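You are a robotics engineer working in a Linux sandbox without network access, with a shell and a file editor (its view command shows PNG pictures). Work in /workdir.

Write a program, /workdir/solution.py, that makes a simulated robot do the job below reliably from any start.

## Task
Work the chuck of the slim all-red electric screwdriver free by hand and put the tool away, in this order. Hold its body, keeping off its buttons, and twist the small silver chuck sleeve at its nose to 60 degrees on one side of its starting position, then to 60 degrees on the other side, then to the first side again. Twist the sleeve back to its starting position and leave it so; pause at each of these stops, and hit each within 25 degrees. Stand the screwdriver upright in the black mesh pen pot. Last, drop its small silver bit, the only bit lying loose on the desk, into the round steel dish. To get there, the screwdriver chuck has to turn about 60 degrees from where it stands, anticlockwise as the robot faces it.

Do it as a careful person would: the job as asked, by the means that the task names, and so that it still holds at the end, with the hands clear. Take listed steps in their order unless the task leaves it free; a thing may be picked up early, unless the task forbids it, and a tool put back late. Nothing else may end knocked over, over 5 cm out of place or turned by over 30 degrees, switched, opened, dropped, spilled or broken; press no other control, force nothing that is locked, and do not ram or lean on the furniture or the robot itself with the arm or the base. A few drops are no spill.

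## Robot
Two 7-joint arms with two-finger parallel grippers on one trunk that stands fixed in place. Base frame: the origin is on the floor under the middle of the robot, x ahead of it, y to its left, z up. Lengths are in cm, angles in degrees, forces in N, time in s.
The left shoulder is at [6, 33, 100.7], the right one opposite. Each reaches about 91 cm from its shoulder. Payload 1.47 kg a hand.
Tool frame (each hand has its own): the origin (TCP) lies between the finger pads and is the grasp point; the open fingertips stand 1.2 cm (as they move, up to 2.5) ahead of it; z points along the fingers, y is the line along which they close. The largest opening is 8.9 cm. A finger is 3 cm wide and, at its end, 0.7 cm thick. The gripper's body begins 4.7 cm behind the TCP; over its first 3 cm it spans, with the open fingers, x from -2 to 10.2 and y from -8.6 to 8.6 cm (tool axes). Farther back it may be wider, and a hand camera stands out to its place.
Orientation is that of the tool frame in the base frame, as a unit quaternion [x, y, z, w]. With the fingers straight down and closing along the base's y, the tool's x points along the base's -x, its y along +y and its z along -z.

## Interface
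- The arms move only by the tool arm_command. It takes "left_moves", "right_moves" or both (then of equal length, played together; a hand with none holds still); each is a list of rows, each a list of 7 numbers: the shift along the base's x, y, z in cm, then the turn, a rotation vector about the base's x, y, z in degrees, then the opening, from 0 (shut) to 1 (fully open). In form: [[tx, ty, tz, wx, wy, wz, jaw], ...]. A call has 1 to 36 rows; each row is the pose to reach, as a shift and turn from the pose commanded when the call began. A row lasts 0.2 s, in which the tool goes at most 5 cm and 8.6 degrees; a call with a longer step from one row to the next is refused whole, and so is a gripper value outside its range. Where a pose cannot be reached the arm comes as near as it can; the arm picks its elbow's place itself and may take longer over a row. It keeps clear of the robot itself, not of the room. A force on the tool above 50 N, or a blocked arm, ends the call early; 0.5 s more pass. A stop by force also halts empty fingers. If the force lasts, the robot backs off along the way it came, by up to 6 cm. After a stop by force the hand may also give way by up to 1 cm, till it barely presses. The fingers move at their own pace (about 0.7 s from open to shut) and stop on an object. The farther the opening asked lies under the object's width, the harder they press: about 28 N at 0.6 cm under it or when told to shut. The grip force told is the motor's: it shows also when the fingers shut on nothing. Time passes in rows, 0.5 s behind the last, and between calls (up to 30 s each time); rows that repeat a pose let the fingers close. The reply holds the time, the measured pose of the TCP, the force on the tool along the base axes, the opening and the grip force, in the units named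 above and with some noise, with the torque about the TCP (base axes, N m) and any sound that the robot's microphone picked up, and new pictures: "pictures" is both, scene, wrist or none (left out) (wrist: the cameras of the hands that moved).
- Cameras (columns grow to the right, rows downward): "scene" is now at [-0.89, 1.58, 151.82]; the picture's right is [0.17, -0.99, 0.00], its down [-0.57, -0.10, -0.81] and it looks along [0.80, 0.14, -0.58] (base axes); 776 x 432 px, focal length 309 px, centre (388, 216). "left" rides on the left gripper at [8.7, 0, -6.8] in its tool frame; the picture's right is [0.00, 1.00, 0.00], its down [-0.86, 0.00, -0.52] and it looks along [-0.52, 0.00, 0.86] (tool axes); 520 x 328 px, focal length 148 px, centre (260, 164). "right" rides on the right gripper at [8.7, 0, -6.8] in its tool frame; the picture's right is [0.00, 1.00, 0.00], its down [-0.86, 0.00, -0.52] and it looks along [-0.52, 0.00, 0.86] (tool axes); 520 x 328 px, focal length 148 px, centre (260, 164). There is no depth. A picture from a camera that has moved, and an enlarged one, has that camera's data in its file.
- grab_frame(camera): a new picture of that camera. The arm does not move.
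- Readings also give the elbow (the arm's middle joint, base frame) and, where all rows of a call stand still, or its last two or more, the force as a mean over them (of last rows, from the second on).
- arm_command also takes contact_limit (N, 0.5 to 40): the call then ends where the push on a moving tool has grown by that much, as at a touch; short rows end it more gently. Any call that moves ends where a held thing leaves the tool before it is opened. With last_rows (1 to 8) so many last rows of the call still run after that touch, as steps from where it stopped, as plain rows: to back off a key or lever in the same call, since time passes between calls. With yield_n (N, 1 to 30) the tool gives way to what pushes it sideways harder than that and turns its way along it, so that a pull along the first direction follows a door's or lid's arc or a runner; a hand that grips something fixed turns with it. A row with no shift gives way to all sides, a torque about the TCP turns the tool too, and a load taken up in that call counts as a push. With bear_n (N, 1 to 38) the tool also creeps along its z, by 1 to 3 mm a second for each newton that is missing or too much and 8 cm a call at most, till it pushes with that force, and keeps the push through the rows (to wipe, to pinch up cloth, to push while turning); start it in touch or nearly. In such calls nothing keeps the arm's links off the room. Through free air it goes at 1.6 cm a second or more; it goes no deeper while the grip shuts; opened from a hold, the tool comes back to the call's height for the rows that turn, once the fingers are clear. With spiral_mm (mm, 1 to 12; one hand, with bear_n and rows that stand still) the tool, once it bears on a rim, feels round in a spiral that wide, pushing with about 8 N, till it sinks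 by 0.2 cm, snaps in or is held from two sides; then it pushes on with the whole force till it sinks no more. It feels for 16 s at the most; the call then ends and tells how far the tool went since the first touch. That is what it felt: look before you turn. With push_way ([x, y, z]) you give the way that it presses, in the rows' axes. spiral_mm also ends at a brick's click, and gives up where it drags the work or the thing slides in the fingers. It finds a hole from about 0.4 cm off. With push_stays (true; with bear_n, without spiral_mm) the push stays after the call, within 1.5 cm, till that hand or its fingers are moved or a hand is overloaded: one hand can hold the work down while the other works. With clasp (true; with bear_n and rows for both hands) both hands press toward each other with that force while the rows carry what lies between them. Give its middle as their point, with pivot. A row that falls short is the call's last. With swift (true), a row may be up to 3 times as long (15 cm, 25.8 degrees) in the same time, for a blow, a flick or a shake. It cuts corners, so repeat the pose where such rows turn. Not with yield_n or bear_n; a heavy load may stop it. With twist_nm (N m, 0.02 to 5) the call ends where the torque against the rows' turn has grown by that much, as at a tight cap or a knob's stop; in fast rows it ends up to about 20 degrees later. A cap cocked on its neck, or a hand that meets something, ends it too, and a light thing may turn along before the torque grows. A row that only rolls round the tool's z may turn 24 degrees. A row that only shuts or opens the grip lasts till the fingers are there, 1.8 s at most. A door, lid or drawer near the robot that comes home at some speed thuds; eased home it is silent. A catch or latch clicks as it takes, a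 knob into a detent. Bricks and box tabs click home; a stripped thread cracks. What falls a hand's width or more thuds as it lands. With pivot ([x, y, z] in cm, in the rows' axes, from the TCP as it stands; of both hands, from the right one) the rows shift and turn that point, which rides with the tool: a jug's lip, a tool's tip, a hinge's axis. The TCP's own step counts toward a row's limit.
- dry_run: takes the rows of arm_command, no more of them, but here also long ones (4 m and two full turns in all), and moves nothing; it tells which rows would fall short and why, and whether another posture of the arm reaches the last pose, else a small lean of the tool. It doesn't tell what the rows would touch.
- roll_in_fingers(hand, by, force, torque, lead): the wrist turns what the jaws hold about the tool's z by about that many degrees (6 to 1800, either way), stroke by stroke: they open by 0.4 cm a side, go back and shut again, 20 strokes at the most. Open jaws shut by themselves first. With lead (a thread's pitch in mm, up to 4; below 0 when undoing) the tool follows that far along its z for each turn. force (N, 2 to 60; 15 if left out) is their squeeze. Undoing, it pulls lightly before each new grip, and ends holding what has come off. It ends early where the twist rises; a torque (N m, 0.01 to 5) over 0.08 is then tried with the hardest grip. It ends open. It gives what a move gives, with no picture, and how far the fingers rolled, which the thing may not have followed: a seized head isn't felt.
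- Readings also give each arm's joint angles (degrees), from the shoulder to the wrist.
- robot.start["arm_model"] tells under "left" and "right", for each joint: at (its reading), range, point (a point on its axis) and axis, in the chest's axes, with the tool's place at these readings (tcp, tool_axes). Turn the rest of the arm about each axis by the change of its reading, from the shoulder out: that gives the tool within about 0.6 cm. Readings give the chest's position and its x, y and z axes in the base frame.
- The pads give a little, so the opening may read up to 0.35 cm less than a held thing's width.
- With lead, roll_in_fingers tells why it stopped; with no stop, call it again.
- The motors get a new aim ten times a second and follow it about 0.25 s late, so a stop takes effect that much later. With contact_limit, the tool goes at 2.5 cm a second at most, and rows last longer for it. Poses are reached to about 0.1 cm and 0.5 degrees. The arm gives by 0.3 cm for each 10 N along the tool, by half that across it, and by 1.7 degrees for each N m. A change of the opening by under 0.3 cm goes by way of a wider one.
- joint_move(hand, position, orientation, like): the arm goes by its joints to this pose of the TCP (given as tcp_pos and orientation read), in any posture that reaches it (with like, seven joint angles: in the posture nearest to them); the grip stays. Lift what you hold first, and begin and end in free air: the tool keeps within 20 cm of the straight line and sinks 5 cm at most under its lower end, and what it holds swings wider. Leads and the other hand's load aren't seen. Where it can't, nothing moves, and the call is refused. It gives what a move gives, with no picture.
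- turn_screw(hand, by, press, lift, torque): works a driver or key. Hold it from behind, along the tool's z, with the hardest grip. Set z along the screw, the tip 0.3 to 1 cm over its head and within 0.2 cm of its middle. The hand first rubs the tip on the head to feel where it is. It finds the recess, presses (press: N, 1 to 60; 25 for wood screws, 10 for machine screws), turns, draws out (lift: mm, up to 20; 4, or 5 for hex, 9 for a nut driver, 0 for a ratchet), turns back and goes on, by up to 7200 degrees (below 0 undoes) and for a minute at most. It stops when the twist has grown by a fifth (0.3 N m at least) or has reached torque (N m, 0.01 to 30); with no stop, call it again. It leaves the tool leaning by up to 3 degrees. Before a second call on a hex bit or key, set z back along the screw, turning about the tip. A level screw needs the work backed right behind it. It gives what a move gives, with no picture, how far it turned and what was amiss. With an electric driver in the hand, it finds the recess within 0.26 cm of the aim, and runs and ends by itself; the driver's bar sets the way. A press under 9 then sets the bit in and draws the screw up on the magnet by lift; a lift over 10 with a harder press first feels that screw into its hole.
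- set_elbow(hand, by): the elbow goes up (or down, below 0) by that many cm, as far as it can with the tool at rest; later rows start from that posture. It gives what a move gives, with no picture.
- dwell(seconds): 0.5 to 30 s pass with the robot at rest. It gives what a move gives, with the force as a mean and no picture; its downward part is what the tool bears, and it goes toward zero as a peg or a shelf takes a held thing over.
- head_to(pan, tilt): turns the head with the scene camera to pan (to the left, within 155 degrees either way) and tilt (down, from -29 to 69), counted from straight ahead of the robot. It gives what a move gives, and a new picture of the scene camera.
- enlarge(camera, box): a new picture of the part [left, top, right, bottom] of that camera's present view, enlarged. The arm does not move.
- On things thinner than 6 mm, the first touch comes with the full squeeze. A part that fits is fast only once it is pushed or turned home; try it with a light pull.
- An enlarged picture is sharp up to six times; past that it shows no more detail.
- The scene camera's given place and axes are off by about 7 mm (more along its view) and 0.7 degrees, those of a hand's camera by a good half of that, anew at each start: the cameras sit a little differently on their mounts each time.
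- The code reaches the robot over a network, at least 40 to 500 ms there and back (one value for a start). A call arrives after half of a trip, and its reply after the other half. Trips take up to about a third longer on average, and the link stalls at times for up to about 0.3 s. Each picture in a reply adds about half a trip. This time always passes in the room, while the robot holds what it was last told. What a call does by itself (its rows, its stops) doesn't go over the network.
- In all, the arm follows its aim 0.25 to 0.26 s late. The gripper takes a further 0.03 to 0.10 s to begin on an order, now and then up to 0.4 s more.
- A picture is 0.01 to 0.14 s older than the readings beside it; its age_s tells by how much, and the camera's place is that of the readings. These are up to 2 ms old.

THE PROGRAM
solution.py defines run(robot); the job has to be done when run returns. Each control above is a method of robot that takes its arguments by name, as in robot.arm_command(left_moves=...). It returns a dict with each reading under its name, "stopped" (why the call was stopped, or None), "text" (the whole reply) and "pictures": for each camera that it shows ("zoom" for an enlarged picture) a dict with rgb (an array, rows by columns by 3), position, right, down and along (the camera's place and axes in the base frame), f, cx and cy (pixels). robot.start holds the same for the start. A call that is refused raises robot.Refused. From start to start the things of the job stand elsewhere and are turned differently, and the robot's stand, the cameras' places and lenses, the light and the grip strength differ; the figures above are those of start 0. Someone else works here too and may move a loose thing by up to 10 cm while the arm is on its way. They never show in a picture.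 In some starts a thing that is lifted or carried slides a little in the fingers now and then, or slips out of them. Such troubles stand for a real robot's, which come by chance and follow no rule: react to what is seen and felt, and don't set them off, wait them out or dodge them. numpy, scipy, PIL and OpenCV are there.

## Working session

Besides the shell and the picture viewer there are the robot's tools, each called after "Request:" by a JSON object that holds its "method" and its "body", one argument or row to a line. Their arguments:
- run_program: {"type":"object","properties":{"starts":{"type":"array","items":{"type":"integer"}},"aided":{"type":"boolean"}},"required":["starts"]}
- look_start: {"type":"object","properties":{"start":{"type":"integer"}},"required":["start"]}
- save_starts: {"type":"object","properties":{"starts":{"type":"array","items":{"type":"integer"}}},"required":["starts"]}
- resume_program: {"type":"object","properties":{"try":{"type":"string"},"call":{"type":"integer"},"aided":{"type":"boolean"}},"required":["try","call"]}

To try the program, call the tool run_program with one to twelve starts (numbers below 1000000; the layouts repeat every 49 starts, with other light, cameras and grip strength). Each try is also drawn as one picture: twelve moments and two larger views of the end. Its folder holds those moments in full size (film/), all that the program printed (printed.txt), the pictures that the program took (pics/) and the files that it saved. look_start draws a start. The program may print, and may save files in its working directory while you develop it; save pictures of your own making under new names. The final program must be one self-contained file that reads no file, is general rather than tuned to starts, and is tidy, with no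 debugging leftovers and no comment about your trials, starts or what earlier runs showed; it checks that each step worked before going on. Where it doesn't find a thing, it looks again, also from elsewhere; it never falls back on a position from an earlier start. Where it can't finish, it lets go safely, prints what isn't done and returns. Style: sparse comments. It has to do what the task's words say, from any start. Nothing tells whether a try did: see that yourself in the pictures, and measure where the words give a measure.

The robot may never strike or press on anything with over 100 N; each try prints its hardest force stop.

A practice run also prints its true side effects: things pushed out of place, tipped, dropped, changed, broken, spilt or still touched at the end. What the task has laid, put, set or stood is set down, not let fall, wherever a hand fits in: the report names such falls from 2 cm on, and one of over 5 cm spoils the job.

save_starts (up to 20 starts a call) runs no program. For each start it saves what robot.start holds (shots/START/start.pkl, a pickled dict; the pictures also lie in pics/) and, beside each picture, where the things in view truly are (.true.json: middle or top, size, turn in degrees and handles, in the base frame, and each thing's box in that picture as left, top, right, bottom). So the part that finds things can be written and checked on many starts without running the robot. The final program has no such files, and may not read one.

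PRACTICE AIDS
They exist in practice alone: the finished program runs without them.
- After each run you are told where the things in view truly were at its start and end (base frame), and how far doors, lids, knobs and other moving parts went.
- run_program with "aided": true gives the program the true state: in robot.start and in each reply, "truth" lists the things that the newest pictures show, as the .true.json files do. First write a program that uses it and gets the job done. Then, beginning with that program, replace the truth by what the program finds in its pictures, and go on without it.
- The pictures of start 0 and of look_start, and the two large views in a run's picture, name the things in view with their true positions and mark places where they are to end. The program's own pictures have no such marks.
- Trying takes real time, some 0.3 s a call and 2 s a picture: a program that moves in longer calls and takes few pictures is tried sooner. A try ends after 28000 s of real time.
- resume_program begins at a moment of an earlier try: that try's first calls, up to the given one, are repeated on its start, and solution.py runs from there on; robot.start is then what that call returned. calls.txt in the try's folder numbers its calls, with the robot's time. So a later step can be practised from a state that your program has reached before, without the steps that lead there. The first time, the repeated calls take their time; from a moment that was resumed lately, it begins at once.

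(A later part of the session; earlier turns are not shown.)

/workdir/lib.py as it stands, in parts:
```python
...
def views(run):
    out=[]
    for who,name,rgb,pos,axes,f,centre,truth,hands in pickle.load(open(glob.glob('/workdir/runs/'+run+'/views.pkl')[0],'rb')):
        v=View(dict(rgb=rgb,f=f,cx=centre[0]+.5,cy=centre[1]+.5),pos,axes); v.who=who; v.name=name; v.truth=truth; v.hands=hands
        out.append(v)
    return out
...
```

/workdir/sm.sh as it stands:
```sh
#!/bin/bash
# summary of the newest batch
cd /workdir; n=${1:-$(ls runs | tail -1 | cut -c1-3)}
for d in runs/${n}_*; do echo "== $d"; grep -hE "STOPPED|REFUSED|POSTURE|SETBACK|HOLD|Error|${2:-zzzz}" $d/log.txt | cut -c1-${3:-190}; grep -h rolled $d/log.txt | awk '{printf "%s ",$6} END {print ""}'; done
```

```bash
cd /workdir; sed -i 's/|POSTURE//' sm.sh; ./sm.sh 029 'TRUTH|DROP|lay|end=-1|standing' 115 | grep -v "test drop" | sed "s/\['<genexpr>.*//; s/('fitted cr.*//"
```

```text
== runs/029_start26
42 t=51 REFUSED joint_move it found no way there; nothing moved [  10.3   11.1   16.6  133.6   78.3   15.2 -109.5] 
79 t=121 DROP driver [59.   -1.9  89.01] 
82 t=128 TRUTH ('red elect', [59.4, -1.9, 82.9], 113, -82.0) 
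90 t=137 DROP driver [ 56.23 -15.01  93.42] 
93 t=144 TRUTH ('red elect', [57.5, -17.4, 75.9], 180, -83.0) 
60.1 -59.5 60.3 0.6 
== runs/029_start34
50 t=50 DROP driver [59.22  1.21 88.97] ['go_to_station', 'carry', '<genexpr>', 'swing']
53 t=56 TRUTH ('red elect', [64.8, -6.6, 76.0], 45, -68.0) 
130 t=158 DROP driver [ 65.87 -22.1   89.04] 
133 t=163 TRUTH ('red elect', [65.3, -20.5, 83.2], 88, -157.0) 
143 t=172 HOLD MOVED 2.59 {'middle': array([2.58, 0.02, 4.44]), 'nose': array([-0.85, -0.01, -0.52])}
145 t=172 DROP driver [ 55.32 -37.16  97.54] 
148 t=179 TRUTH ('red elect', [55.2, -36.2, 83.2], 90, 17.0) 
161 t=199 standing [ 50.83 -35.37  83.2 ] right
163 t=200 standing [ 55.4  -36.18  83.2 ]
58.9 -61.3 56.4 -4.5 
== runs/029_start36
48 t=59 DROP driver [62.9  -5.03 89.06] ['go_to_station', 'carry', '<genexpr>', 'swing']
51 t=64 TRUTH ('red elect', [73.9, -11.9, 75.9], 0, -39.0) 
96 t=118 lay {'middle': array([65.  ,  5.  , 75.87]), 'nose': array([-0.56,  0.83,  0.  ])}
128 t=162 REFUSED joint_move it found no way there; nothing moved [  0.7  38.8  23.9 110.3 -47.7 -16.6 -98.6] [  11
167 t=223 DROP driver [62.88 -6.35 89.  ] 
170 t=229 TRUTH ('red elect', [72.5, -12.8, 75.9], 0, -35.0) 
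218 t=280 lay {'middle': array([60.  ,  0.  , 75.87]), 'nose': array([-0.5 , -0.87,  0.  ])}
254 t=322 DROP driver [ 65.62 -14.62  97.94] 
257 t=327 TRUTH ('red elect', [64.0, -17.0, 75.9], 180, -88.0) 
302 t=375 lay {'middle': array([60.  ,  0.  , 75.87]), 'nose': array([-0.5 , -0.87,  0.  ])}
61.1 -58.9 61.3 1.0 
== runs/029_start38
86 t=121 DROP driver [ 51.3  -19.85  97.18] ['attempt', 'work_screwdriver', 'stand_in_pot', 'line']
88 t=128 HOLD MOVED 5.33 {'middle': array([ 3.94, -0.17,  5.5 ]), 'nose': array([-0.63,  0.02, -0.78])}
90 t=128 DROP driver [ 53.31 -23.46  97.24] ['attempt', 'work_screwdriver', 'stand_in_pot', 'line']
92 t=134 HOLD MOVED 0.98 {'middle': array([ 4.55, -0.14,  6.23]), 'nose': array([-0.61,  0.02, -0.79])}
96 t=137 HOLD MOVED 4.14 {'middle': array([ 4.06, -0.04,  2.35]), 'nose': array([-0.65,  0.01, -0.76])}
59.7 -59.9 59.9 0.2 
== runs/029_start39
79 t=131 DROP driver [54.31 -1.84 96.46] 
82 t=137 TRUTH ('red elect', [55.8, -1.1, 83.2], 90, -166.0) 
98 t=162 standing [58.21 -0.57 83.21] left
100 t=163 standing [55.91 -1.4  83.21]
103 t=168 standing [55.88 -1.05 83.21]
59.8 -59.9 59.8 -0.2 
== runs/029_start42
79 t=127 DROP driver [50.77 -0.68 89.02] 
82 t=133 TRUTH ('red elect', [52.1, -1.8, 83.3], 89, 64.0) 
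90 t=142 HOLD MOVED 3.13 {'middle': array([2.88, 0.01, 4.56]), 'nose': array([-0.8, -0. , -0.6])}
92 t=142 DROP driver [54.11 -8.83 97.25] ['attempt', 'work_screwdriver', 'stand_in_pot', 'line']
93 t=150 SETBACK the screwdriver slipped out [('left', 3.0, array([ 30.03,  54.99, 107.72])), ('right', 0.01, array
96 t=152 TRUTH ('red elect', [56.2, -9.6, 83.2], 90, -141.0) 
110 t=174 standing [ 55.98 -10.62  83.21] right
112 t=176 standing [56.17 -9.52 83.21]
114 t=180 standing [55.95 -9.56 83.21]
119 t=187 HOLD MOVED 0.82 {'middle': array([0.1 , 0.04, 2.68]), 'nose': array([-0.87,  0.  , -0.5 ])}
122 t=187 SETBACK the pot is out of reach [('left', 3.0, array([ 30. ,  55. , 107.7])), ('right', 1.92, array([53.7
125 t=194 TRUTH ('red elect', [56.2, -9.5, 84.1], 90, 54.0) 
130 t=198 SETBACK the pot is out of reach [('left', 3.0, array([ 30. ,  55. , 107.7])), ('right', 1.9, array([53.81
133 t=204 TRUTH ('red elect', [56.2, -9.5, 84.1], 90, 62.0) 
141 t=220 lay {'middle': array([55.  , 25.  , 75.91]), 'nose': array([-0.91, -0.41,  0.  ])}
177 t=270 REFUSED joint_move it found no way there; nothing moved [ 24.3  11.1 -13.3 138.3 -82.8  17.8 115.5] [ 40.
180 t=280 DROP driver [54.06 10.   89.  ] 
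183 t=286 TRUTH ('red elect', [61.7, 6.6, 76.0], 45, -40.0) 
228 t=349 lay {'middle': array([60. , 10. , 75.9]), 'nose': array([-0.77, -0.64,  0.  ])}
60.1 -60.2 59.7 -0.4 
```

```bash
cd /workdir && for f in runs/0[0-2]*/log.txt; do if grep -q "HOLD MOVED" $f && ! grep -q "DROP" $f; then echo $f; grep -B3 -A2 "HOLD MOVED" $f | cut -c1-130 | grep -v see_; fi; done | head -70; cat > t1.py <<'EOF'
import pickle,glob,numpy as np
np.set_printoptions(precision=2,suppress=True)
for s in range(0,50,4):
    for p in glob.glob('shots/%d/pics/*scene*.true.json'%s):
        import json
        j=json.load(open(p)); j=j if isinstance(j,list) else j.get('things',j)
        d={t['name']:t for t in j} if isinstance(j,list) else j
        print(s,[k for k in d if 'screwdriver' in k])
        break
    break
n=0
for path in sorted(glob.glob('runs/02[589]*/views.pkl')):
    for who,name,rgb,pos,axes,f,centre,truth,hands in pickle.load(open(path,'rb')):
        b,c,t=truth.get('screwdriver tighten button'),truth.get('screwdriver loosen button'),truth.get('red electric screwdriver')
        if b and c and t and abs(t['centre'][2]-75.9)<.1 and who[-1]=='see_ahead':
            a=np.radians(t['yaw']); R=np.array([[np.cos(a),np.sin(a),0],[-np.sin(a),np.cos(a),0],[0,0,1]])
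            print(path.split('/')[1],R@(np.array(b['centre'])-t['centre']),R@(np.array(c['centre'])-t['centre']),b.get('size'),c.get('size')); n+=1; break
    if n>5: break
EOF
timeout 200 python3 t1.py
```

```text
runs/017_start19/log.txt
59 t=80 rolled -60.27 true -60.3 1.78 0.77 [0.6 0.6 0.1]
62 t=88 rolled 60.08 true 59.9 1.78 0.77 [-0.5 -0.4  1. ]
65 t=94 rolled -0.07 true -0.2 1.78 0.77 [-0.6  0.1 -0.2]
78 t=112 HOLD MOVED 0.54 {'middle': array([0.37, 0.01, 2.83]), 'nose': array([-0.86, -0.01, -0.52])}
78 t=112 hold w=1.78 mid [-0.    0.07  0.26]
80 t=112 see pot left [0.12 0.3 ]
runs/018_start24/log.txt
79 t=101 rolled 59.92 true 59.9 1.8 0.79 [-0.1  1.3  1.2]
82 t=106 rolled 0.11 true -0.2 1.8 0.79 [ 0.7 -0.3  0.6]
88 t=115 see pot scene None
94 t=119 HOLD MOVED 0.56 {'middle': array([ 0.26, -0.01,  2.84]), 'nose': array([-0.85,  0.  , -0.53])}
94 t=119 hold w=1.80 mid [ 0.07 -0.15 -0.02]
96 t=119 see pot right [-0.18  0.58]
runs/018_start33/log.txt
70 t=93 rolled 60.31 true 60.5 1.83 0.77 [-0.2 -0.5  0.8]
73 t=99 rolled -0.04 true 0.1 1.83 0.77 [ 2.6  0.1 -0.1]
82 t=110 see dish scene None
86 t=114 HOLD MOVED 0.56 {'middle': array([0.13, 0.  , 2.56]), 'nose': array([-0.85, -0.  , -0.52])}
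86 t=114 hold w=1.83 mid [-0.06  0.12  0.12]
88 t=114 see pot left [-0.06  0.48]
runs/020_start8/log.txt
73 t=115 rolled 59.88 true 59.9 1.79 0.82 [-0.6 -0.6 -0.1]
76 t=121 rolled 0.14 true 0.3 1.79 0.82 [-0.4  1.  -0.4]
82 t=132 see pot scene None
88 t=138 HOLD MOVED 2.26 {'middle': array([1.98, 0.02, 3.97]), 'nose': array([-0.89,  0.  , -0.46])}
88 t=138 hold w=1.84 mid [ 0.13  0.09 -0.33]
90 t=138 see pot right [-0.23 -0.35]
runs/025_start25/log.txt
69 t=112 rolled 59.86 true 59.6 1.8 0.76 [ 3.5 -0.4  0.1]
72 t=118 rolled 0.05 true -0.2 1.8 0.76 [ 1.4 -0.8  1.2]
81 t=130 ROUTE <genexpr> n=2 hz=1126 zmax=24 zmean=20 xmin=53 n=3 hz=1806 zmax=24 zmean=22 xmin=53 cpu 0.38
84 t=136 HOLD MOVED 0.7 {'middle': array([ 0.92, -0.01,  3.37]), 'nose': array([-0.83,  0.  , -0.55])}
84 t=136 hold w=1.80 mid [ 0.06 -0.    0.04]
86 t=136 see pot left [-0.22  0.44]
runs/025_start30/log.txt
91 t=122 ROUTE <genexpr> n=6 hz=2163 zmax=23 zmean=16 xmin=48 n=3 hz=2986 zmax=22 zmean=19 xmin=48 cpu 0.37
98 t=133 hold w=1.78 mid [-0.06  0.    0.3 ]
100 t=133 see pot right [-0.06 -0.47]
102 t=136 HOLD MOVED 0.51 {'middle': array([0.64, 0.03, 3.15]), 'nose': array([-0.83, -0.01, -0.56])}
102 t=136 hold w=1.78 mid [-0.04  0.03 -0.16]
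104 t=136 see pot right [-0.04 -0.45]
0 ['red electric screwdriver']
028_start20 [ 5.97 -0.98  0.  ] [ 4.42 -0.93  0.  ] None None
028_start25 [ 6.   -0.89  0.  ] [ 4.42 -0.93  0.  ] None None
028_start26 [ 6.06 -0.89  0.  ] [ 4.44 -0.9   0.  ] None None
028_start30 [ 5.97 -0.91  0.  ] [ 4.37 -0.85  0.  ] None None
028_start34 [ 6.02 -0.82  0.  ] [ 4.41 -0.87  0.  ] None None
028_start35 [ 5.99 -0.91  0.  ] [ 4.38 -0.89  0.  ] None None
```

```bash
cd /workdir && ls && wc -l src/*.py && cat mk.sh && cat ed.py && cat src/z_dev.py
```

```text
drv_cache.pkl
ed.py
lib.py
m.png
mk.sh
mont.py
pics
runs
shots
sm.sh
solution.py
src
src_bak1
start0
t1.py
t_b.py
t_b2.py
t_bit.py
t_cache.py
t_d.py
t_drv.py
t_f.py
t_h.py
t_ik.py
t_p.py
t_p2.py
t_p3.py
t_s.py
t_x.py
tab.py
v
   163 src/a_geo.py
   400 src/b_see.py
   259 src/c_body.py
   815 src/d_job.py
    35 src/x1.py
    36 src/x2.py
    15 src/x3.py
   124 src/x4.py
   120 src/x5.py
    26 src/x6.py
   119 src/z_dev.py
  2112 total
#!/bin/bash
cd /workdir
if [ "$1" = final ]; then cat src/a_geo.py src/b_see.py src/c_body.py src/d_job.py | grep -v 'self\.note(' > solution.py
else cat src/a_geo.py src/b_see.py src/c_body.py src/d_job.py src/${1:-z_dev}.py > solution.py; fi
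python3 -c "import ast;ast.parse(open('/workdir/solution.py').read())" && wc -l solution.py
A,B,C,D,Z=('src/%s.py'%n for n in ('a_geo','b_see','c_body','d_job','z_dev'))
def sub(path, old, new, n=1):
    s=open(path).read(); assert s.count(old)>=1,(path,old); open(path,'w').write(s.replace(old,new,n))
def cut(path, a, b, new):
    s=open(path).read(); i=s.index(a); k=s.index(b,i) if b else len(s); open(path,'w').write(s[:i]+new+s[k:])


import pickle, time, traceback
np.set_printoptions(precision=2, suppress=True, linewidth=200)


DROP, SEED, UPRIGHT = 0.13, 1, 0.4
LOG = open("log.txt", "w", buffering=1)


class Dev(Job):
    def __init__(self, robot):
        self.truth, self.views = {}, []
        super().__init__(robot)
        self.take(robot.start)

    def take(self, reply):
        for t in reply.get("truth") or []:
            if "centre" in t: self.truth[t["name"]] = t

    def call(self, name, **a):
        hand = getattr(self, "holder", None) or getattr(self, "bit_hand", None)
        if DROP and hand and self.jaw[hand] < 0.3 and (a.get("hand") == hand or hand + "_moves" in a and np.abs(a[hand + "_moves"][-1][:3]).max() > 2.5):
            self.rng = getattr(self, "rng", None) or np.random.default_rng(int(abs(self.scene.pos[0]) * 1e4) + SEED)
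            kind = "driver" if self.holder else "bit"
            self.drops = getattr(self, "drops", {"driver": 0, "bit": 0})
            upright = kind == "driver" and self.carried().nose[2] > 0.9 and self.carried().middle[2] > 85
            if self.drops[kind] < 3 and self.rng.random() < (DROP if not UPRIGHT else UPRIGHT * upright):
                self.drops[kind] += 1
                self.note("DROP", kind, self.pose(hand)[0], [f.name for f in traceback.extract_stack()[-5:-1]])
                for jaw in (0.45, 0.45, self.jaw[hand]):
                    self.state.update(self.robot.arm_command(**{hand + "_moves": [[0.0] * 6 + [jaw]] * 2}))
                if name == "joint_move": raise Setback("test drop")
        try:
            r = super().call(name, **a)
        except self.robot.Refused as e:
            self.note("REFUSED", name, str(e)[:400], *([self.joints(a["hand"]), np.array(a["like"]), np.array(a["position"])] if name == "joint_move" else []))
            raise
        if name == "joint_move" and not r["stopped"] and np.abs(self.joints(a["hand"]) - a["like"]).max() > 6:
            self.note("POSTURE", self.joints(a["hand"]) - a["like"])
        self.take(r)
        self.count = getattr(self, "count", 0) + 1
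        if r.get("stopped") and "contact_limit" not in a:
            self.note("STOPPED", name, r["stopped"])
        return r

    def note(self, *a):
        LOG.write(" ".join(map(str, ["%d t=%.0f" % (getattr(self, "count", 0), self.state["time"]), *[round(float(x), 2) if isinstance(x, (float, np.floating)) else x for x in a]])) + "\n")

    def look(self, name, around=None):
        v = super().look(name, around)
        who = [f.name for f in traceback.extract_stack()[-3:-1]]
        self.views.append((who, name, v.rgb.astype(np.uint8), v.pos.copy(), v.axes.copy(), v.f, v.centre, dict(self.truth),
                           {h: (*self.pose(h), self.width(h)) for h in HANDS}))
        return v

    def err(self, tag, d):
        t, c = self.truth.get("red electric screwdriver"), self.truth.get("screwdriver chuck")
        if d is None or not t:
            return self.note(tag, None if d is None else (d.middle, d.nose))
        self.note(tag, "mid", d.middle - t["centre"], *(["nose", d.nose - c["axis"], "chuck", d.at(8.7) - c["centre"]] if c and tag == "see_chuck" else []))

    def see_driver(self, camera):
        d = super().see_driver(camera); self.err("see_driver " + camera, d); return d

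    def see_ahead(self, *a, **k):
        d = super().see_ahead(*a, **k); self.err("see_tail", d); return d

    def see_chuck(self, *a, **k):
        d = super().see_chuck(*a, **k); self.err("see_chuck", d); return d

    def check_hold(self):
        r = super().check_hold(); self.err("hold w=%.2f" % self.width(self.holder), self.carried()); return r

    def see_vessel(self, name, camera, near, reach):
        p = super().see_vessel(name, camera, near, reach)
        t = self.truth.get({"pot": "pen pot", "dish": "steel parts dish"}[name])
        if camera != "scene" or p is None or reach > 20:
            self.note("see", name, camera, p if p is None or not t else (p - t["centre"])[:2])
        return p

    def roll_to(self, angle):
        super().roll_to(angle)
        tw = OTHER[self.holder]
        self.note("rolled", self.chuck_angle, "true", self.truth.get("screwdriver chuck", {}).get("now"), self.width(self.holder), self.width(tw), self.force(tw))

    def see_bit(self, camera, *a):
        b = super().see_bit(camera, *a); t = self.truth.get("fitted cross bit")
        self.note("see_bit", camera, None if b is None else b[0] - (t["centre"] if t else 0))
        return b

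    def pick_driver(self):
        super().pick_driver(); self.note("picked", self.holder)

    def recover(self):
        self.wait(1.0)
        for c in (self.holder or self.bit_hand, "scene"):
            if c: self.look(c)
        self.note("TRUTH", *[(k[:9], self.truth[k]["centre"], self.truth[k].get("tilt"), self.truth[k].get("yaw")) for k in ("red electric screwdriver", "fitted cross bit") if k in self.truth])
        super().recover()


def run(robot):
    job = Dev(robot)
    job.carry_out()
    job.note("cpu", time.process_time())
    try:
        job.face(job.last_seen); job.look("scene")
        job.note("END", *[(k[:9], job.truth[k]["centre"], job.truth[k].get("tilt")) for k in ("red electric screwdriver", "pen pot", "fitted cross bit", "steel parts dish")])
    except Exception: pass
    robot.head_to(pan=150, tilt=-20)
    pickle.dump(job.views, open("views.pkl", "wb"))

    def conv(x):
        if isinstance(x, (View, Arm, Grid, Driver)): return ("OBJ", type(x).__name__, x.__dict__)
        if isinstance(x, dict): return {k: conv(v) for k, v in x.items()}
        if isinstance(x, tuple): return tuple(conv(v) for v in x)
        return x
    pickle.dump(conv({k: v for k, v in job.__dict__.items() if k not in ("robot", "views")}), open("job.pkl", "wb"))
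```

```bash
cd /workdir && cat src/a_geo.py src/c_body.py
```

```text
import itertools
from collections import namedtuple

import numpy as np
import cv2
from scipy import ndimage, optimize
from scipy.spatial.transform import Rotation

UP = np.array([0.0, 0.0, 1.0])
HANDS = ("left", "right")
OTHER = {"left": "right", "right": "left"}
FINGER, HELD, HAND, LINK, UPPER = range(5)
FULL_OPENING = 8.9
USUAL_DESK_HEIGHT = 75.0
HEAD_ERROR = 3.5

# Sizes of the things, in cm. Along the screwdriver, 0 is the middle of its red body and + its nose.
BODY_END, BODY_RADIUS, CHUCK_END, CHUCK_WIDTH, BUTTONS_FROM = 8.2, 0.9, 9.2, 0.8, 3.75
BODY_PROFILE = ((-8.3, 0.66), (-8.05, 0.89), (7.8, 0.89), (8.1, 0.75), (8.25, 0.5))
POT_RADIUS, POT_HEIGHT, POT_FLOOR = 4.0, 9.8, 0.4
DISH_RADIUS, DISH_HEIGHT, DISH_FLOOR = 7.4, 4.2, 1.4
BIT_LENGTH, BIT_WIDTH = 2.8, 0.42

# Degrees from the start, anticlockwise when facing the chuck.
STOPS = (60, -60, 60, 0)


def unit(v):
    v = np.asarray(v, float)
    return v / np.linalg.norm(v, axis=-1, keepdims=True)


def turn(axis, degrees):
    return Rotation.from_rotvec(unit(axis) * np.radians(degrees)).as_matrix()


def turn_between(a, b):
    """Rotation vector, in degrees, that takes orientation a to b."""
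    return Rotation.from_matrix(b @ a.T).as_rotvec(degrees=True)


def frame(z, x):
    z = unit(z)
    x = unit(x - (x @ z) * z)
    return np.column_stack([x, np.cross(z, x), z])


def heading(azimuth, elevation=0.0):
    a, e = np.radians([azimuth, elevation])
    return np.array([np.cos(a) * np.cos(e), np.sin(a) * np.cos(e), np.sin(e)])


def azimuth_of(v):
    return np.degrees(np.arctan2(v[1], v[0]))


class Arm:
    """Kinematics of one arm, for batches of postures."""

    def __init__(self, model, chest):
        self.at = np.array(model["at"], float)
        self.low, self.high = np.array(model["range"], float).T
        self.points = np.array(model["point"], float) + chest
        self.axes = unit(model["axis"])
        self.tcp = np.array(model["tcp"], float) + chest
        self.tool = Rotation.from_matrix(np.array(model["tool_axes"]).T).as_matrix()
        self.shoulder = self.points[0]
        self.stretch = np.linalg.norm(np.diff(self.points[[0, 3, 5]], axis=0), axis=1).sum()
        self.skew = np.array([np.cross(np.eye(3), a) for a in self.axes])

    def forward(self, q):
        angle = np.radians(np.atleast_2d(q) - self.at)
        n = len(angle)
        R, t = np.tile(np.eye(3), (n, 1, 1)), np.zeros((n, 3))
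        points, axes = np.empty((n, 7, 3)), np.empty((n, 7, 3))
        for j, K in enumerate(self.skew):
            points[:, j] = R @ self.points[j] + t
            axes[:, j] = R @ self.axes[j]
            a = angle[:, j, None, None]
            R = R @ (np.eye(3) + np.sin(a) * K + (1 - np.cos(a)) * (K @ K))
            t = points[:, j] - R @ self.points[j]
        return R @ self.tcp + t, R @ self.tool, points, axes

    def solve(self, pos, rot, seed, steps=45, settle=True):
        """Postures near seed (settle: with the elbow high), and whether each is a comfortable hit."""
        pos, rot = np.reshape(pos, (-1, 3)), np.reshape(rot, (-1, 3, 3))
        q = np.array(np.broadcast_to(seed, (len(pos), 7)), float)
        for step in range(steps + 1):
            p, R, points, axes = self.forward(q)
            spin = Rotation.from_matrix(rot @ R.transpose(0, 2, 1)).as_rotvec()
            error = np.hstack([pos - p, 20 * spin])
            if step == steps:
                break
            J = np.concatenate([np.cross(axes, p[:, None] - points), 20 * axes], 2).transpose(0, 2, 1)
            inverse = J.transpose(0, 2, 1) @ np.linalg.inv(J @ J.transpose(0, 2, 1) + 2 * np.eye(6))
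            wish = np.zeros_like(q)
            if settle and step < steps - 8:
                wish[:, :3] = 0.015 * np.cross(axes[:, :3], points[:, 3:4] - points[:, :3])[..., 2]
            dq = np.degrees(wish + (inverse @ (error - (J @ wish[..., None])[..., 0])[..., None])[..., 0])
            q += dq * np.minimum(1, 20 / (np.abs(dq).max(1, keepdims=True) + 1e-9))
            q[:, 1::2] = np.clip(q[:, 1::2], self.low[1::2], self.high[1::2])
        if settle:
            q[:, ::2] = (q[:, ::2] + 180) % 360 - 180
        span = np.linalg.norm(points[:, 5] - self.shoulder, axis=1)
        return q, (np.linalg.norm(error, axis=1) < 0.1) & (span < self.stretch - 0.7) & (self.slack(q) > 3)

    def slack(self, q):
        return np.minimum(q - self.low, self.high - q).min(-1)

    def postures(self, pos, rot):
        """Postures for each pose with several turns of the wrist, as (pose index, posture)."""
        pos, rot = np.reshape(pos, (-1, 3)), np.reshape(rot, (-1, 3, 3))
        wrists = np.array([[0, 70], [0, -30], [90, 40], [-90, 40]])
        index = np.repeat(np.arange(len(pos)), len(wrists))
        seeds = np.tile([0.0, 20, 0, 100, 0, 0, 0], (len(index), 1))
        seeds[:, 4:6] = np.tile(wrists, (len(pos), 1))
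        seeds[:, 0] = self.axes[0, 2] * azimuth_of((pos[index] - self.shoulder).T)
        _, R, _, axes = self.forward(seeds)
        seeds[:, 6] = (Rotation.from_matrix(rot[index] @ R.transpose(0, 2, 1)).as_rotvec(degrees=True) * axes[:, 6]).sum(1)
        q, good = self.solve(pos[index], rot[index], seeds)
        _, first = np.unique(np.column_stack([index, np.round(q[:, 4:] / 25)])[good], axis=0, return_index=True)
        return index[good][first], q[good][first]

    def place(self, q, pos):
        """Brings the tool to pos with the first four joints alone."""
        q = np.array(q, float)
        for _ in range(20):
            p, _, points, axes = self.forward(q)
            J = np.cross(axes[:, :4], p[:, None] - points[:, :4])
            step = J @ np.linalg.solve(J.transpose(0, 2, 1) @ J + 20 * np.eye(3), (pos - p)[..., None])
            q[:, :4] = np.clip(q[:, :4] + np.clip(np.degrees(step[..., 0]), -10, 10), self.low[:4] + 4, self.high[:4] - 4)
        return q

    def balls(self, q, width, held=None):
        """The arm as balls: centres for each posture, radii, and the kind of each."""
        p, R, points, axes = self.forward(q)
        local = hand_balls(width)
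        if held is not None:
            rod = held.at(np.linspace(0.9 - BODY_END, CHUCK_END - 0.9, 11))
            local = np.vstack([local, np.column_stack([rod, np.full(11, BODY_RADIUS), np.full(11, HELD)])])
        elbow, wrist = points[:, 3], points[:, 5]
        bend = wrist + axes[:, 4] * ((elbow - wrist) * axes[:, 4]).sum(1, keepdims=True)
        links = [(wrist, 8.0, LINK), (elbow, 8.5, UPPER)]
        links += [(wrist + k * (bend - wrist), 6.0, LINK) for k in (0.25, 0.45, 0.65, 0.85)]
        links += [(points[:, 1] + k * (elbow - points[:, 1]), 8.0, UPPER) for k in (0, 0.33, 0.66)]
        centres = np.concatenate([p[:, None] + local[:, :3] @ R.transpose(0, 2, 1), np.stack([l[0] for l in links], 1)], 1)
        return centres, np.append(local[:, 3], [l[1] for l in links]), np.append(local[:, 4], [l[2] for l in links])


def tip_length(width):
    """How far the fingertips stand ahead of the TCP at an opening."""
    return np.interp(width, [0, 0.8, 1.8, 2.7, 3.6, 5.3, 8.9], [2.45, 2.5, 2.5, 2.48, 2.42, 2.22, 1.2])


def hand_balls(width):
    tip, half = tip_length(width), width / 2
    side = [(x, half + 0.45, tip - back, 0.45, FINGER) for x in (-1.15, 0, 1.15) for back in (0.38, 1.3)]
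    side += [(x, half + 0.7, tip - 2.7, 0.9, FINGER) for x in (-0.7, 0.7)]
    side += [(0, half + 1.2, tip - 4.3, 1.6, FINGER), (0, half + 2.3, tip - 5.8, 1.6, FINGER), (0, 4.4 + 0.3 * width, -4.3, 1.5, HAND),
             (0, 3.3, -6.5, 2.4, HAND), (0, 2.2, -9.5, 3.2, HAND), (0, 1, -13, 3.8, HAND), (-3, 1, -9.5, 2, HAND),
             (0, 5, -17, 2, HAND), (8.7, 1, -6.8, 2.2, HAND)]
    middle = [(0, 0, -6.5, 2.4, HAND), (6, 0, -10, 1.5, HAND), (0, 0, -17, 4.5, HAND), (0, 0, -21, 5, HAND), (0, 0, -25, 5.5, HAND)]
    return np.vstack([side, np.multiply(side, [1, -1, 1, 1, 1]), middle])


class Setback(Exception):
    """A step went wrong and has to be begun anew."""


class Impasse(Setback):
    """A setback that a new beginning is unlikely to cure."""


class Body:
    """Moves the arms and takes pictures; knows what stands in the way."""

    def __init__(self, robot):
        self.robot = robot
        self.state = dict(robot.start)
        chest = np.array(self.state["chest position"])
        self.arms = {h: Arm(self.state["arm_model"][h], chest) for h in HANDS}
        self.jaw = {h: 1.0 for h in HANDS}
        self.held = {h: None for h in HANDS}
        self.desk = USUAL_DESK_HEIGHT
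        self.obstacles = {}
        self.chance, self.unrest = np.random.default_rng(0), 0
        self.scene = View(self.state["pictures"]["scene"])
        self.mounts = {}
        for hand in HANDS:
            view, (pos, rot) = View(self.state["pictures"][hand]), self.pose(hand)
            self.mounts[hand] = ((view.pos - pos) @ rot, view.axes @ rot, view)

    def call(self, name, **arguments):
        reply = getattr(self.robot, name)(**arguments)
        self.state.update(reply)
        return reply

    def pose(self, hand):
        return np.array(self.state[hand + "_tcp_pos"]), Rotation.from_quat(self.state[hand + "_orientation"]).as_matrix()

    def joints(self, hand):
        return np.array(self.state[hand + "_joint angles"])

    def width(self, hand):
        return self.state[hand + "_width"]

    def force(self, hand):
        return np.array(self.state[hand + "_force"])

    def wait(self, seconds):
        self.call("dwell", seconds=seconds)

    def grip(self, hand, width):
        self.jaw[hand] = min(width / FULL_OPENING, 1.0)
        self.call("arm_command", **{hand + "_moves": [[0.0] * 6 + [self.jaw[hand]]] * 2})
        return self.width(hand)

    def line(self, hand, pos, rot=None, step=2.5, swing=6.0, touch=None):
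        """Moves the tool straight; True if it was stopped on the way."""
        while True:
            here, facing = self.pose(hand)
            move = np.append(pos - here, np.zeros(3) if rot is None else turn_between(facing, rot))
            count = int(max(np.linalg.norm(move[:3]) / step, np.linalg.norm(move[3:]) / swing)) + 1
            rows = [(move * (i + 1) / count).tolist() + [self.jaw[hand]] for i in range(min(count, 36))]
            guard = {} if touch is None else {"contact_limit": touch}
            if self.call("arm_command", **{hand + "_moves": rows}, **guard)["stopped"]:
                return True
            if count <= 36 or np.linalg.norm(self.pose(hand)[0] - here) < 1:
                return False

    def nudge(self, hand, shift, **how):
        return self.line(hand, self.pose(hand)[0] + shift, **how)

    def settle(self, hand, pos, rot, within=0.1, **how):
        """A straight move whose small miss is taken out afterwards."""
        for _ in range(3):
            if self.line(hand, pos, rot, **how):
                return True
            here, facing = self.pose(hand)
            if np.linalg.norm(here - pos) < within and np.linalg.norm(turn_between(facing, rot)) < 8 * within:
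                break
        return False

    def balls(self, hand):
        centres, radii, kinds = self.arms[hand].balls(self.joints(hand), self.width(hand), self.held[hand])
        return centres[0], radii, kinds

    def clearance(self, hand, q, width=None, held=None, skip=(), other=True, low=1.5):
        """Least free space around the arm in each posture; fingers and load may come to low over the desk."""
        centres, radii, kinds = self.arms[hand].balls(q, self.width(hand) if width is None else width, held or self.held[hand])
        small, moving = kinds <= HELD, kinds <= LINK
        gaps = [centres[..., 2] - radii - self.desk + np.where(small, 1.5 - low, -2.0)]
        for name, (foot, radius, height) in self.obstacles.items():
            gaps.append((pillar_gap(centres, foot, radius, height) - radii)[:, moving & ~small if name in skip else moving])
        gaps.append(pillar_gap(centres[:, moving], np.array([-3.0, 0, 0]), 5, 165) - radii[moving])
        for arm in self.arms.values():
            gaps.append(pillar_gap(centres[:, moving], arm.shoulder * [1, 1, 0], 8, arm.shoulder[2]) - radii[moving])
        own, upper = kinds <= HAND, kinds == UPPER
        gaps.append(ball_gap(centres[:, own], radii[own], centres[:, upper], radii[upper])[:, None])
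        if other:
            others, sizes, _ = self.balls(OTHER[hand])
            gaps.append(ball_gap(centres, radii, others[None], sizes)[:, None])
        return np.concatenate(gaps, 1).min(1)

    def effort(self, hand, q, start=None):
        """A cost of going to each posture and of working in it; a setback that repeats shuffles the choice."""
        arm = self.arms[hand]
        way = np.abs(q - (self.joints(hand) if start is None else start)) @ [1, 1, 1, 0.5, 0.7, 0.5, 0.25]
        cramped = np.clip(25 - arm.slack(q), 0, None) + np.clip(55 - q[:, 3], 0, None) + 0.3 * np.clip(np.abs(q[:, 4]) - 100, 0, None)
        return 0.01 * way + 0.1 * cramped + self.unrest * self.chance.random(len(q))

    def spare(self, hand, stops):
        """How much more room than is wanted there is on the way through these postures."""
        path = np.linspace(stops[:-1], stops[1:], 16, axis=1).reshape(-1, 7)
        tool = self.arms[hand].forward(path)[0]
        legs = tool.reshape(-1, 16, 3)
        if np.linalg.norm(legs - np.linspace(legs[:, 0], legs[:, -1], 16, axis=1), axis=-1).max() > 7:
            return -np.inf
        room = self.clearance(hand, path)
        away = np.linalg.norm(tool[:, None] - tool[[0, -1]], axis=-1)
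        return (room - np.minimum(2.5, (room[[0, -1]] + 0.2 * away).min(1))).min()

    def route(self, hand, goal):
        """Postures to pass through on the way to goal; None if there is no way."""
        arm, start = self.arms[hand], self.joints(hand)
        ends = np.array([start, goal])
        places, turns = arm.forward(ends)[:2]
        best = (-1.0, None)
        for lift, pieces in itertools.product((0, 4, 8, 13, 19, 27), (1, 2, 4)):
            raised = places.copy()
            raised[:, 2] = np.maximum(places[:, 2], places[:, 2].min() + lift)
            tops, good = arm.solve(raised, turns, ends, steps=20, settle=False)
            tops[~good] = arm.place(ends, raised)[~good]
            share = np.linspace(0, 1, pieces + 1)[1:-1, None]
            middle = arm.place(tops[0] + share * (tops[1] - tops[0]), raised[0] + share * (raised[1] - raised[0])) if pieces > 1 else []
            stops = np.array([start, tops[0], *middle, tops[1], goal])
            stops = stops[np.append(np.abs(np.diff(stops, axis=0)).max(1) > 1.5, True)]
            if len(stops) == 1:
                return stops
            spare = self.spare(hand, stops)
            if spare > -0.15:
                return stops[1:]
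            best = max(best, (spare, stops[1:]), key=lambda b: b[0])
        return best[1]

    def thin_out(self, hand, path):
        """Few postures of a path, without its first, that keep close to it and are clear; None if there are none."""
        straight = np.linspace(path[0], path[-1], 30)
        tools = [pos[:, None] + 7 * rot.transpose(0, 2, 1) for pos, rot, *_ in map(self.arms[hand].forward, (path, straight))]
        off = np.linalg.norm(tools[0][:, None] - tools[1], axis=-1).max(2).min(1)
        if off.max() < 3 and self.spare(hand, path[[0, -1]]) > -0.5:
            return [path[-1]]
        if len(path) < 3:
            return None
        split = 1 + np.argmax(off[1:-1])
        first, rest = self.thin_out(hand, path[: split + 1]), self.thin_out(hand, path[split:])
        return first and rest and first + rest

    def swing(self, hand, q, splits=2):
        """One move by the joints, in halves where the robot refuses it whole."""
        pos, rot = (v[0] for v in self.arms[hand].forward(q)[:2])
        try:
            reply = self.call("joint_move", hand=hand, position=pos.tolist(), like=q.tolist(),
                              orientation=Rotation.from_matrix(rot).as_quat().tolist())
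        except self.robot.Refused:
            return splits > 0 and all(self.swing(hand, stop, splits - 1) for stop in ((self.joints(hand) + q) / 2, q))
        if reply["stopped"]:
            raise Setback(f"the {hand} arm was {reply['stopped']}")
        return True

    def travel(self, hand, goal):
        stops = self.route(hand, goal)
        return stops is not None and all(self.swing(hand, q) for q in stops)

    def reach(self, hand, poses, costs=None, need=1.5):
        """Goes to the handiest of these (position, orientation) poses; its index, or None."""
        index, q = self.arms[hand].postures([p[0] for p in poses], [p[1] for p in poses])
        if not len(q):
            return None
        room = self.clearance(hand, q)
        cost = self.effort(hand, q) + 0.3 * np.clip(4 - room, 0, None) + (0 if costs is None else np.asarray(costs)[index])
        for k in [k for k in np.argsort(cost) if room[k] >= need][:5]:
            if self.travel(hand, q[k]):
                return index[k]
        return None

    def park(self, hand):
        shoulder = self.arms[hand].shoulder
        side = np.sign(shoulder[1])
        poses = [(shoulder + [24, side * out, up], frame(-UP, heading(-100 * side))) for out, up in ((22, 7), (22, 14), (10, 14))]
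        return self.reach(hand, poses, costs=[0, 2, 4]) is not None

    def draw_back(self, hand):
        pos, rot = self.pose(hand)
        if pos[2] < self.desk + 26:
            self.nudge(hand, 3 * UP - 6 * rot[:, 2], step=1.0)
        self.park(hand)

    def hover(self, hand, point, distance):
        """Brings the hand's camera to look down on a point from about that far."""
        outward = unit((point - self.arms[hand].shoulder) * [1, 1, 0])
        leans = (0, 25, 50)
        turns = [turn(np.cross(outward, UP), lean) @ frame(-UP, heading(a)) for lean in leans for a in range(0, 360, 45)]
        poses = [(point - rot @ [2.0, 0, distance], rot) for rot in turns]
        return self.reach(hand, poses, costs=np.repeat(leans, 8) * 0.08, need=2.5) is not None

    def nearest_hands(self, point):
        return sorted(HANDS, key=lambda h: np.linalg.norm(point - self.arms[h].shoulder))

    def camera(self, name):
        """The present place and axes of a camera, with its last picture."""
        if name == "scene":
            return self.scene
        (pos, rot), (offset, axes, view) = self.pose(name), self.mounts[name]
        view.pos, view.axes = pos + rot @ offset, axes @ rot.T
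        return view

    def look(self, name, around=None):
        """A new picture, enlarged to the given points if there are any."""
        camera = self.camera(name)
        if around is None:
            picture = self.call("grab_frame", camera=name)["pictures"][name]
        else:
            uv = np.clip(camera.pixel(np.reshape(around, (-1, 3))), 0, camera.size)
            size = camera.size * np.clip((np.ptp(uv, axis=0) / camera.size).max(), 1 / 6, 1)
            corner = np.clip((uv.min(0) + uv.max(0) - size) / 2, 0, camera.size - size)
            box = [int(v) for v in (*corner, *(corner + size))]
            picture = self.call("enlarge", camera=name, box=box)["pictures"]["zoom"]
        return View(picture, camera.pos, camera.axes)

    def face(self, point):
        way = point - self.scene.pos
        tilt = np.degrees(np.arctan2(-way[2], np.hypot(*way[:2])))
        picture = self.call("head_to", pan=float(np.clip(azimuth_of(way), -150, 150)), tilt=float(np.clip(tilt, 20, 68)))["pictures"]["scene"]
        self.scene = View(picture)
        return self.scene

    def calibrate(self, hand):
        """Finds where the hand's camera really sits."""
        if self.width(hand) < FULL_OPENING - 0.2:
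            self.grip(hand, FULL_OPENING)
        best = (np.zeros(3), 0.25)
        for _ in range(4):
            pos, rot = self.pose(hand)
            view = self.look(hand, pos + np.array([[1.5, -6.5, 2.5], [1.5, 6.5, 2.5], [-1.5, 0, -3]]) @ rot.T)
            best = max(best, mount_shift(view, pos, rot, self.width(hand)), key=lambda found: found[1])
            if best[1] > 0.45:
                break
            self.reach(hand, [(pos, turn(UP, angle) @ rot) for angle in (50, -50)])
        offset, axes, view = self.mounts[hand]
        self.mounts[hand] = (offset + best[0], axes, view)


def pillar_gap(points, foot, radius, height):
    out = np.linalg.norm(points[..., :2] - foot[:2], axis=-1) - radius
    over = points[..., 2] - foot[2] - height
    return np.hypot(np.maximum(out, 0), np.maximum(over, 0)) + np.minimum(np.maximum(out, over), 0)


def ball_gap(a, a_radii, b, b_radii):
    squares = (a * a).sum(-1)[:, :, None] + (b * b).sum(-1)[:, None] - 2 * a @ b.transpose(0, 2, 1)
    return (np.sqrt(np.maximum(squares, 0)) - a_radii[:, None] - b_radii).min((1, 2))
```

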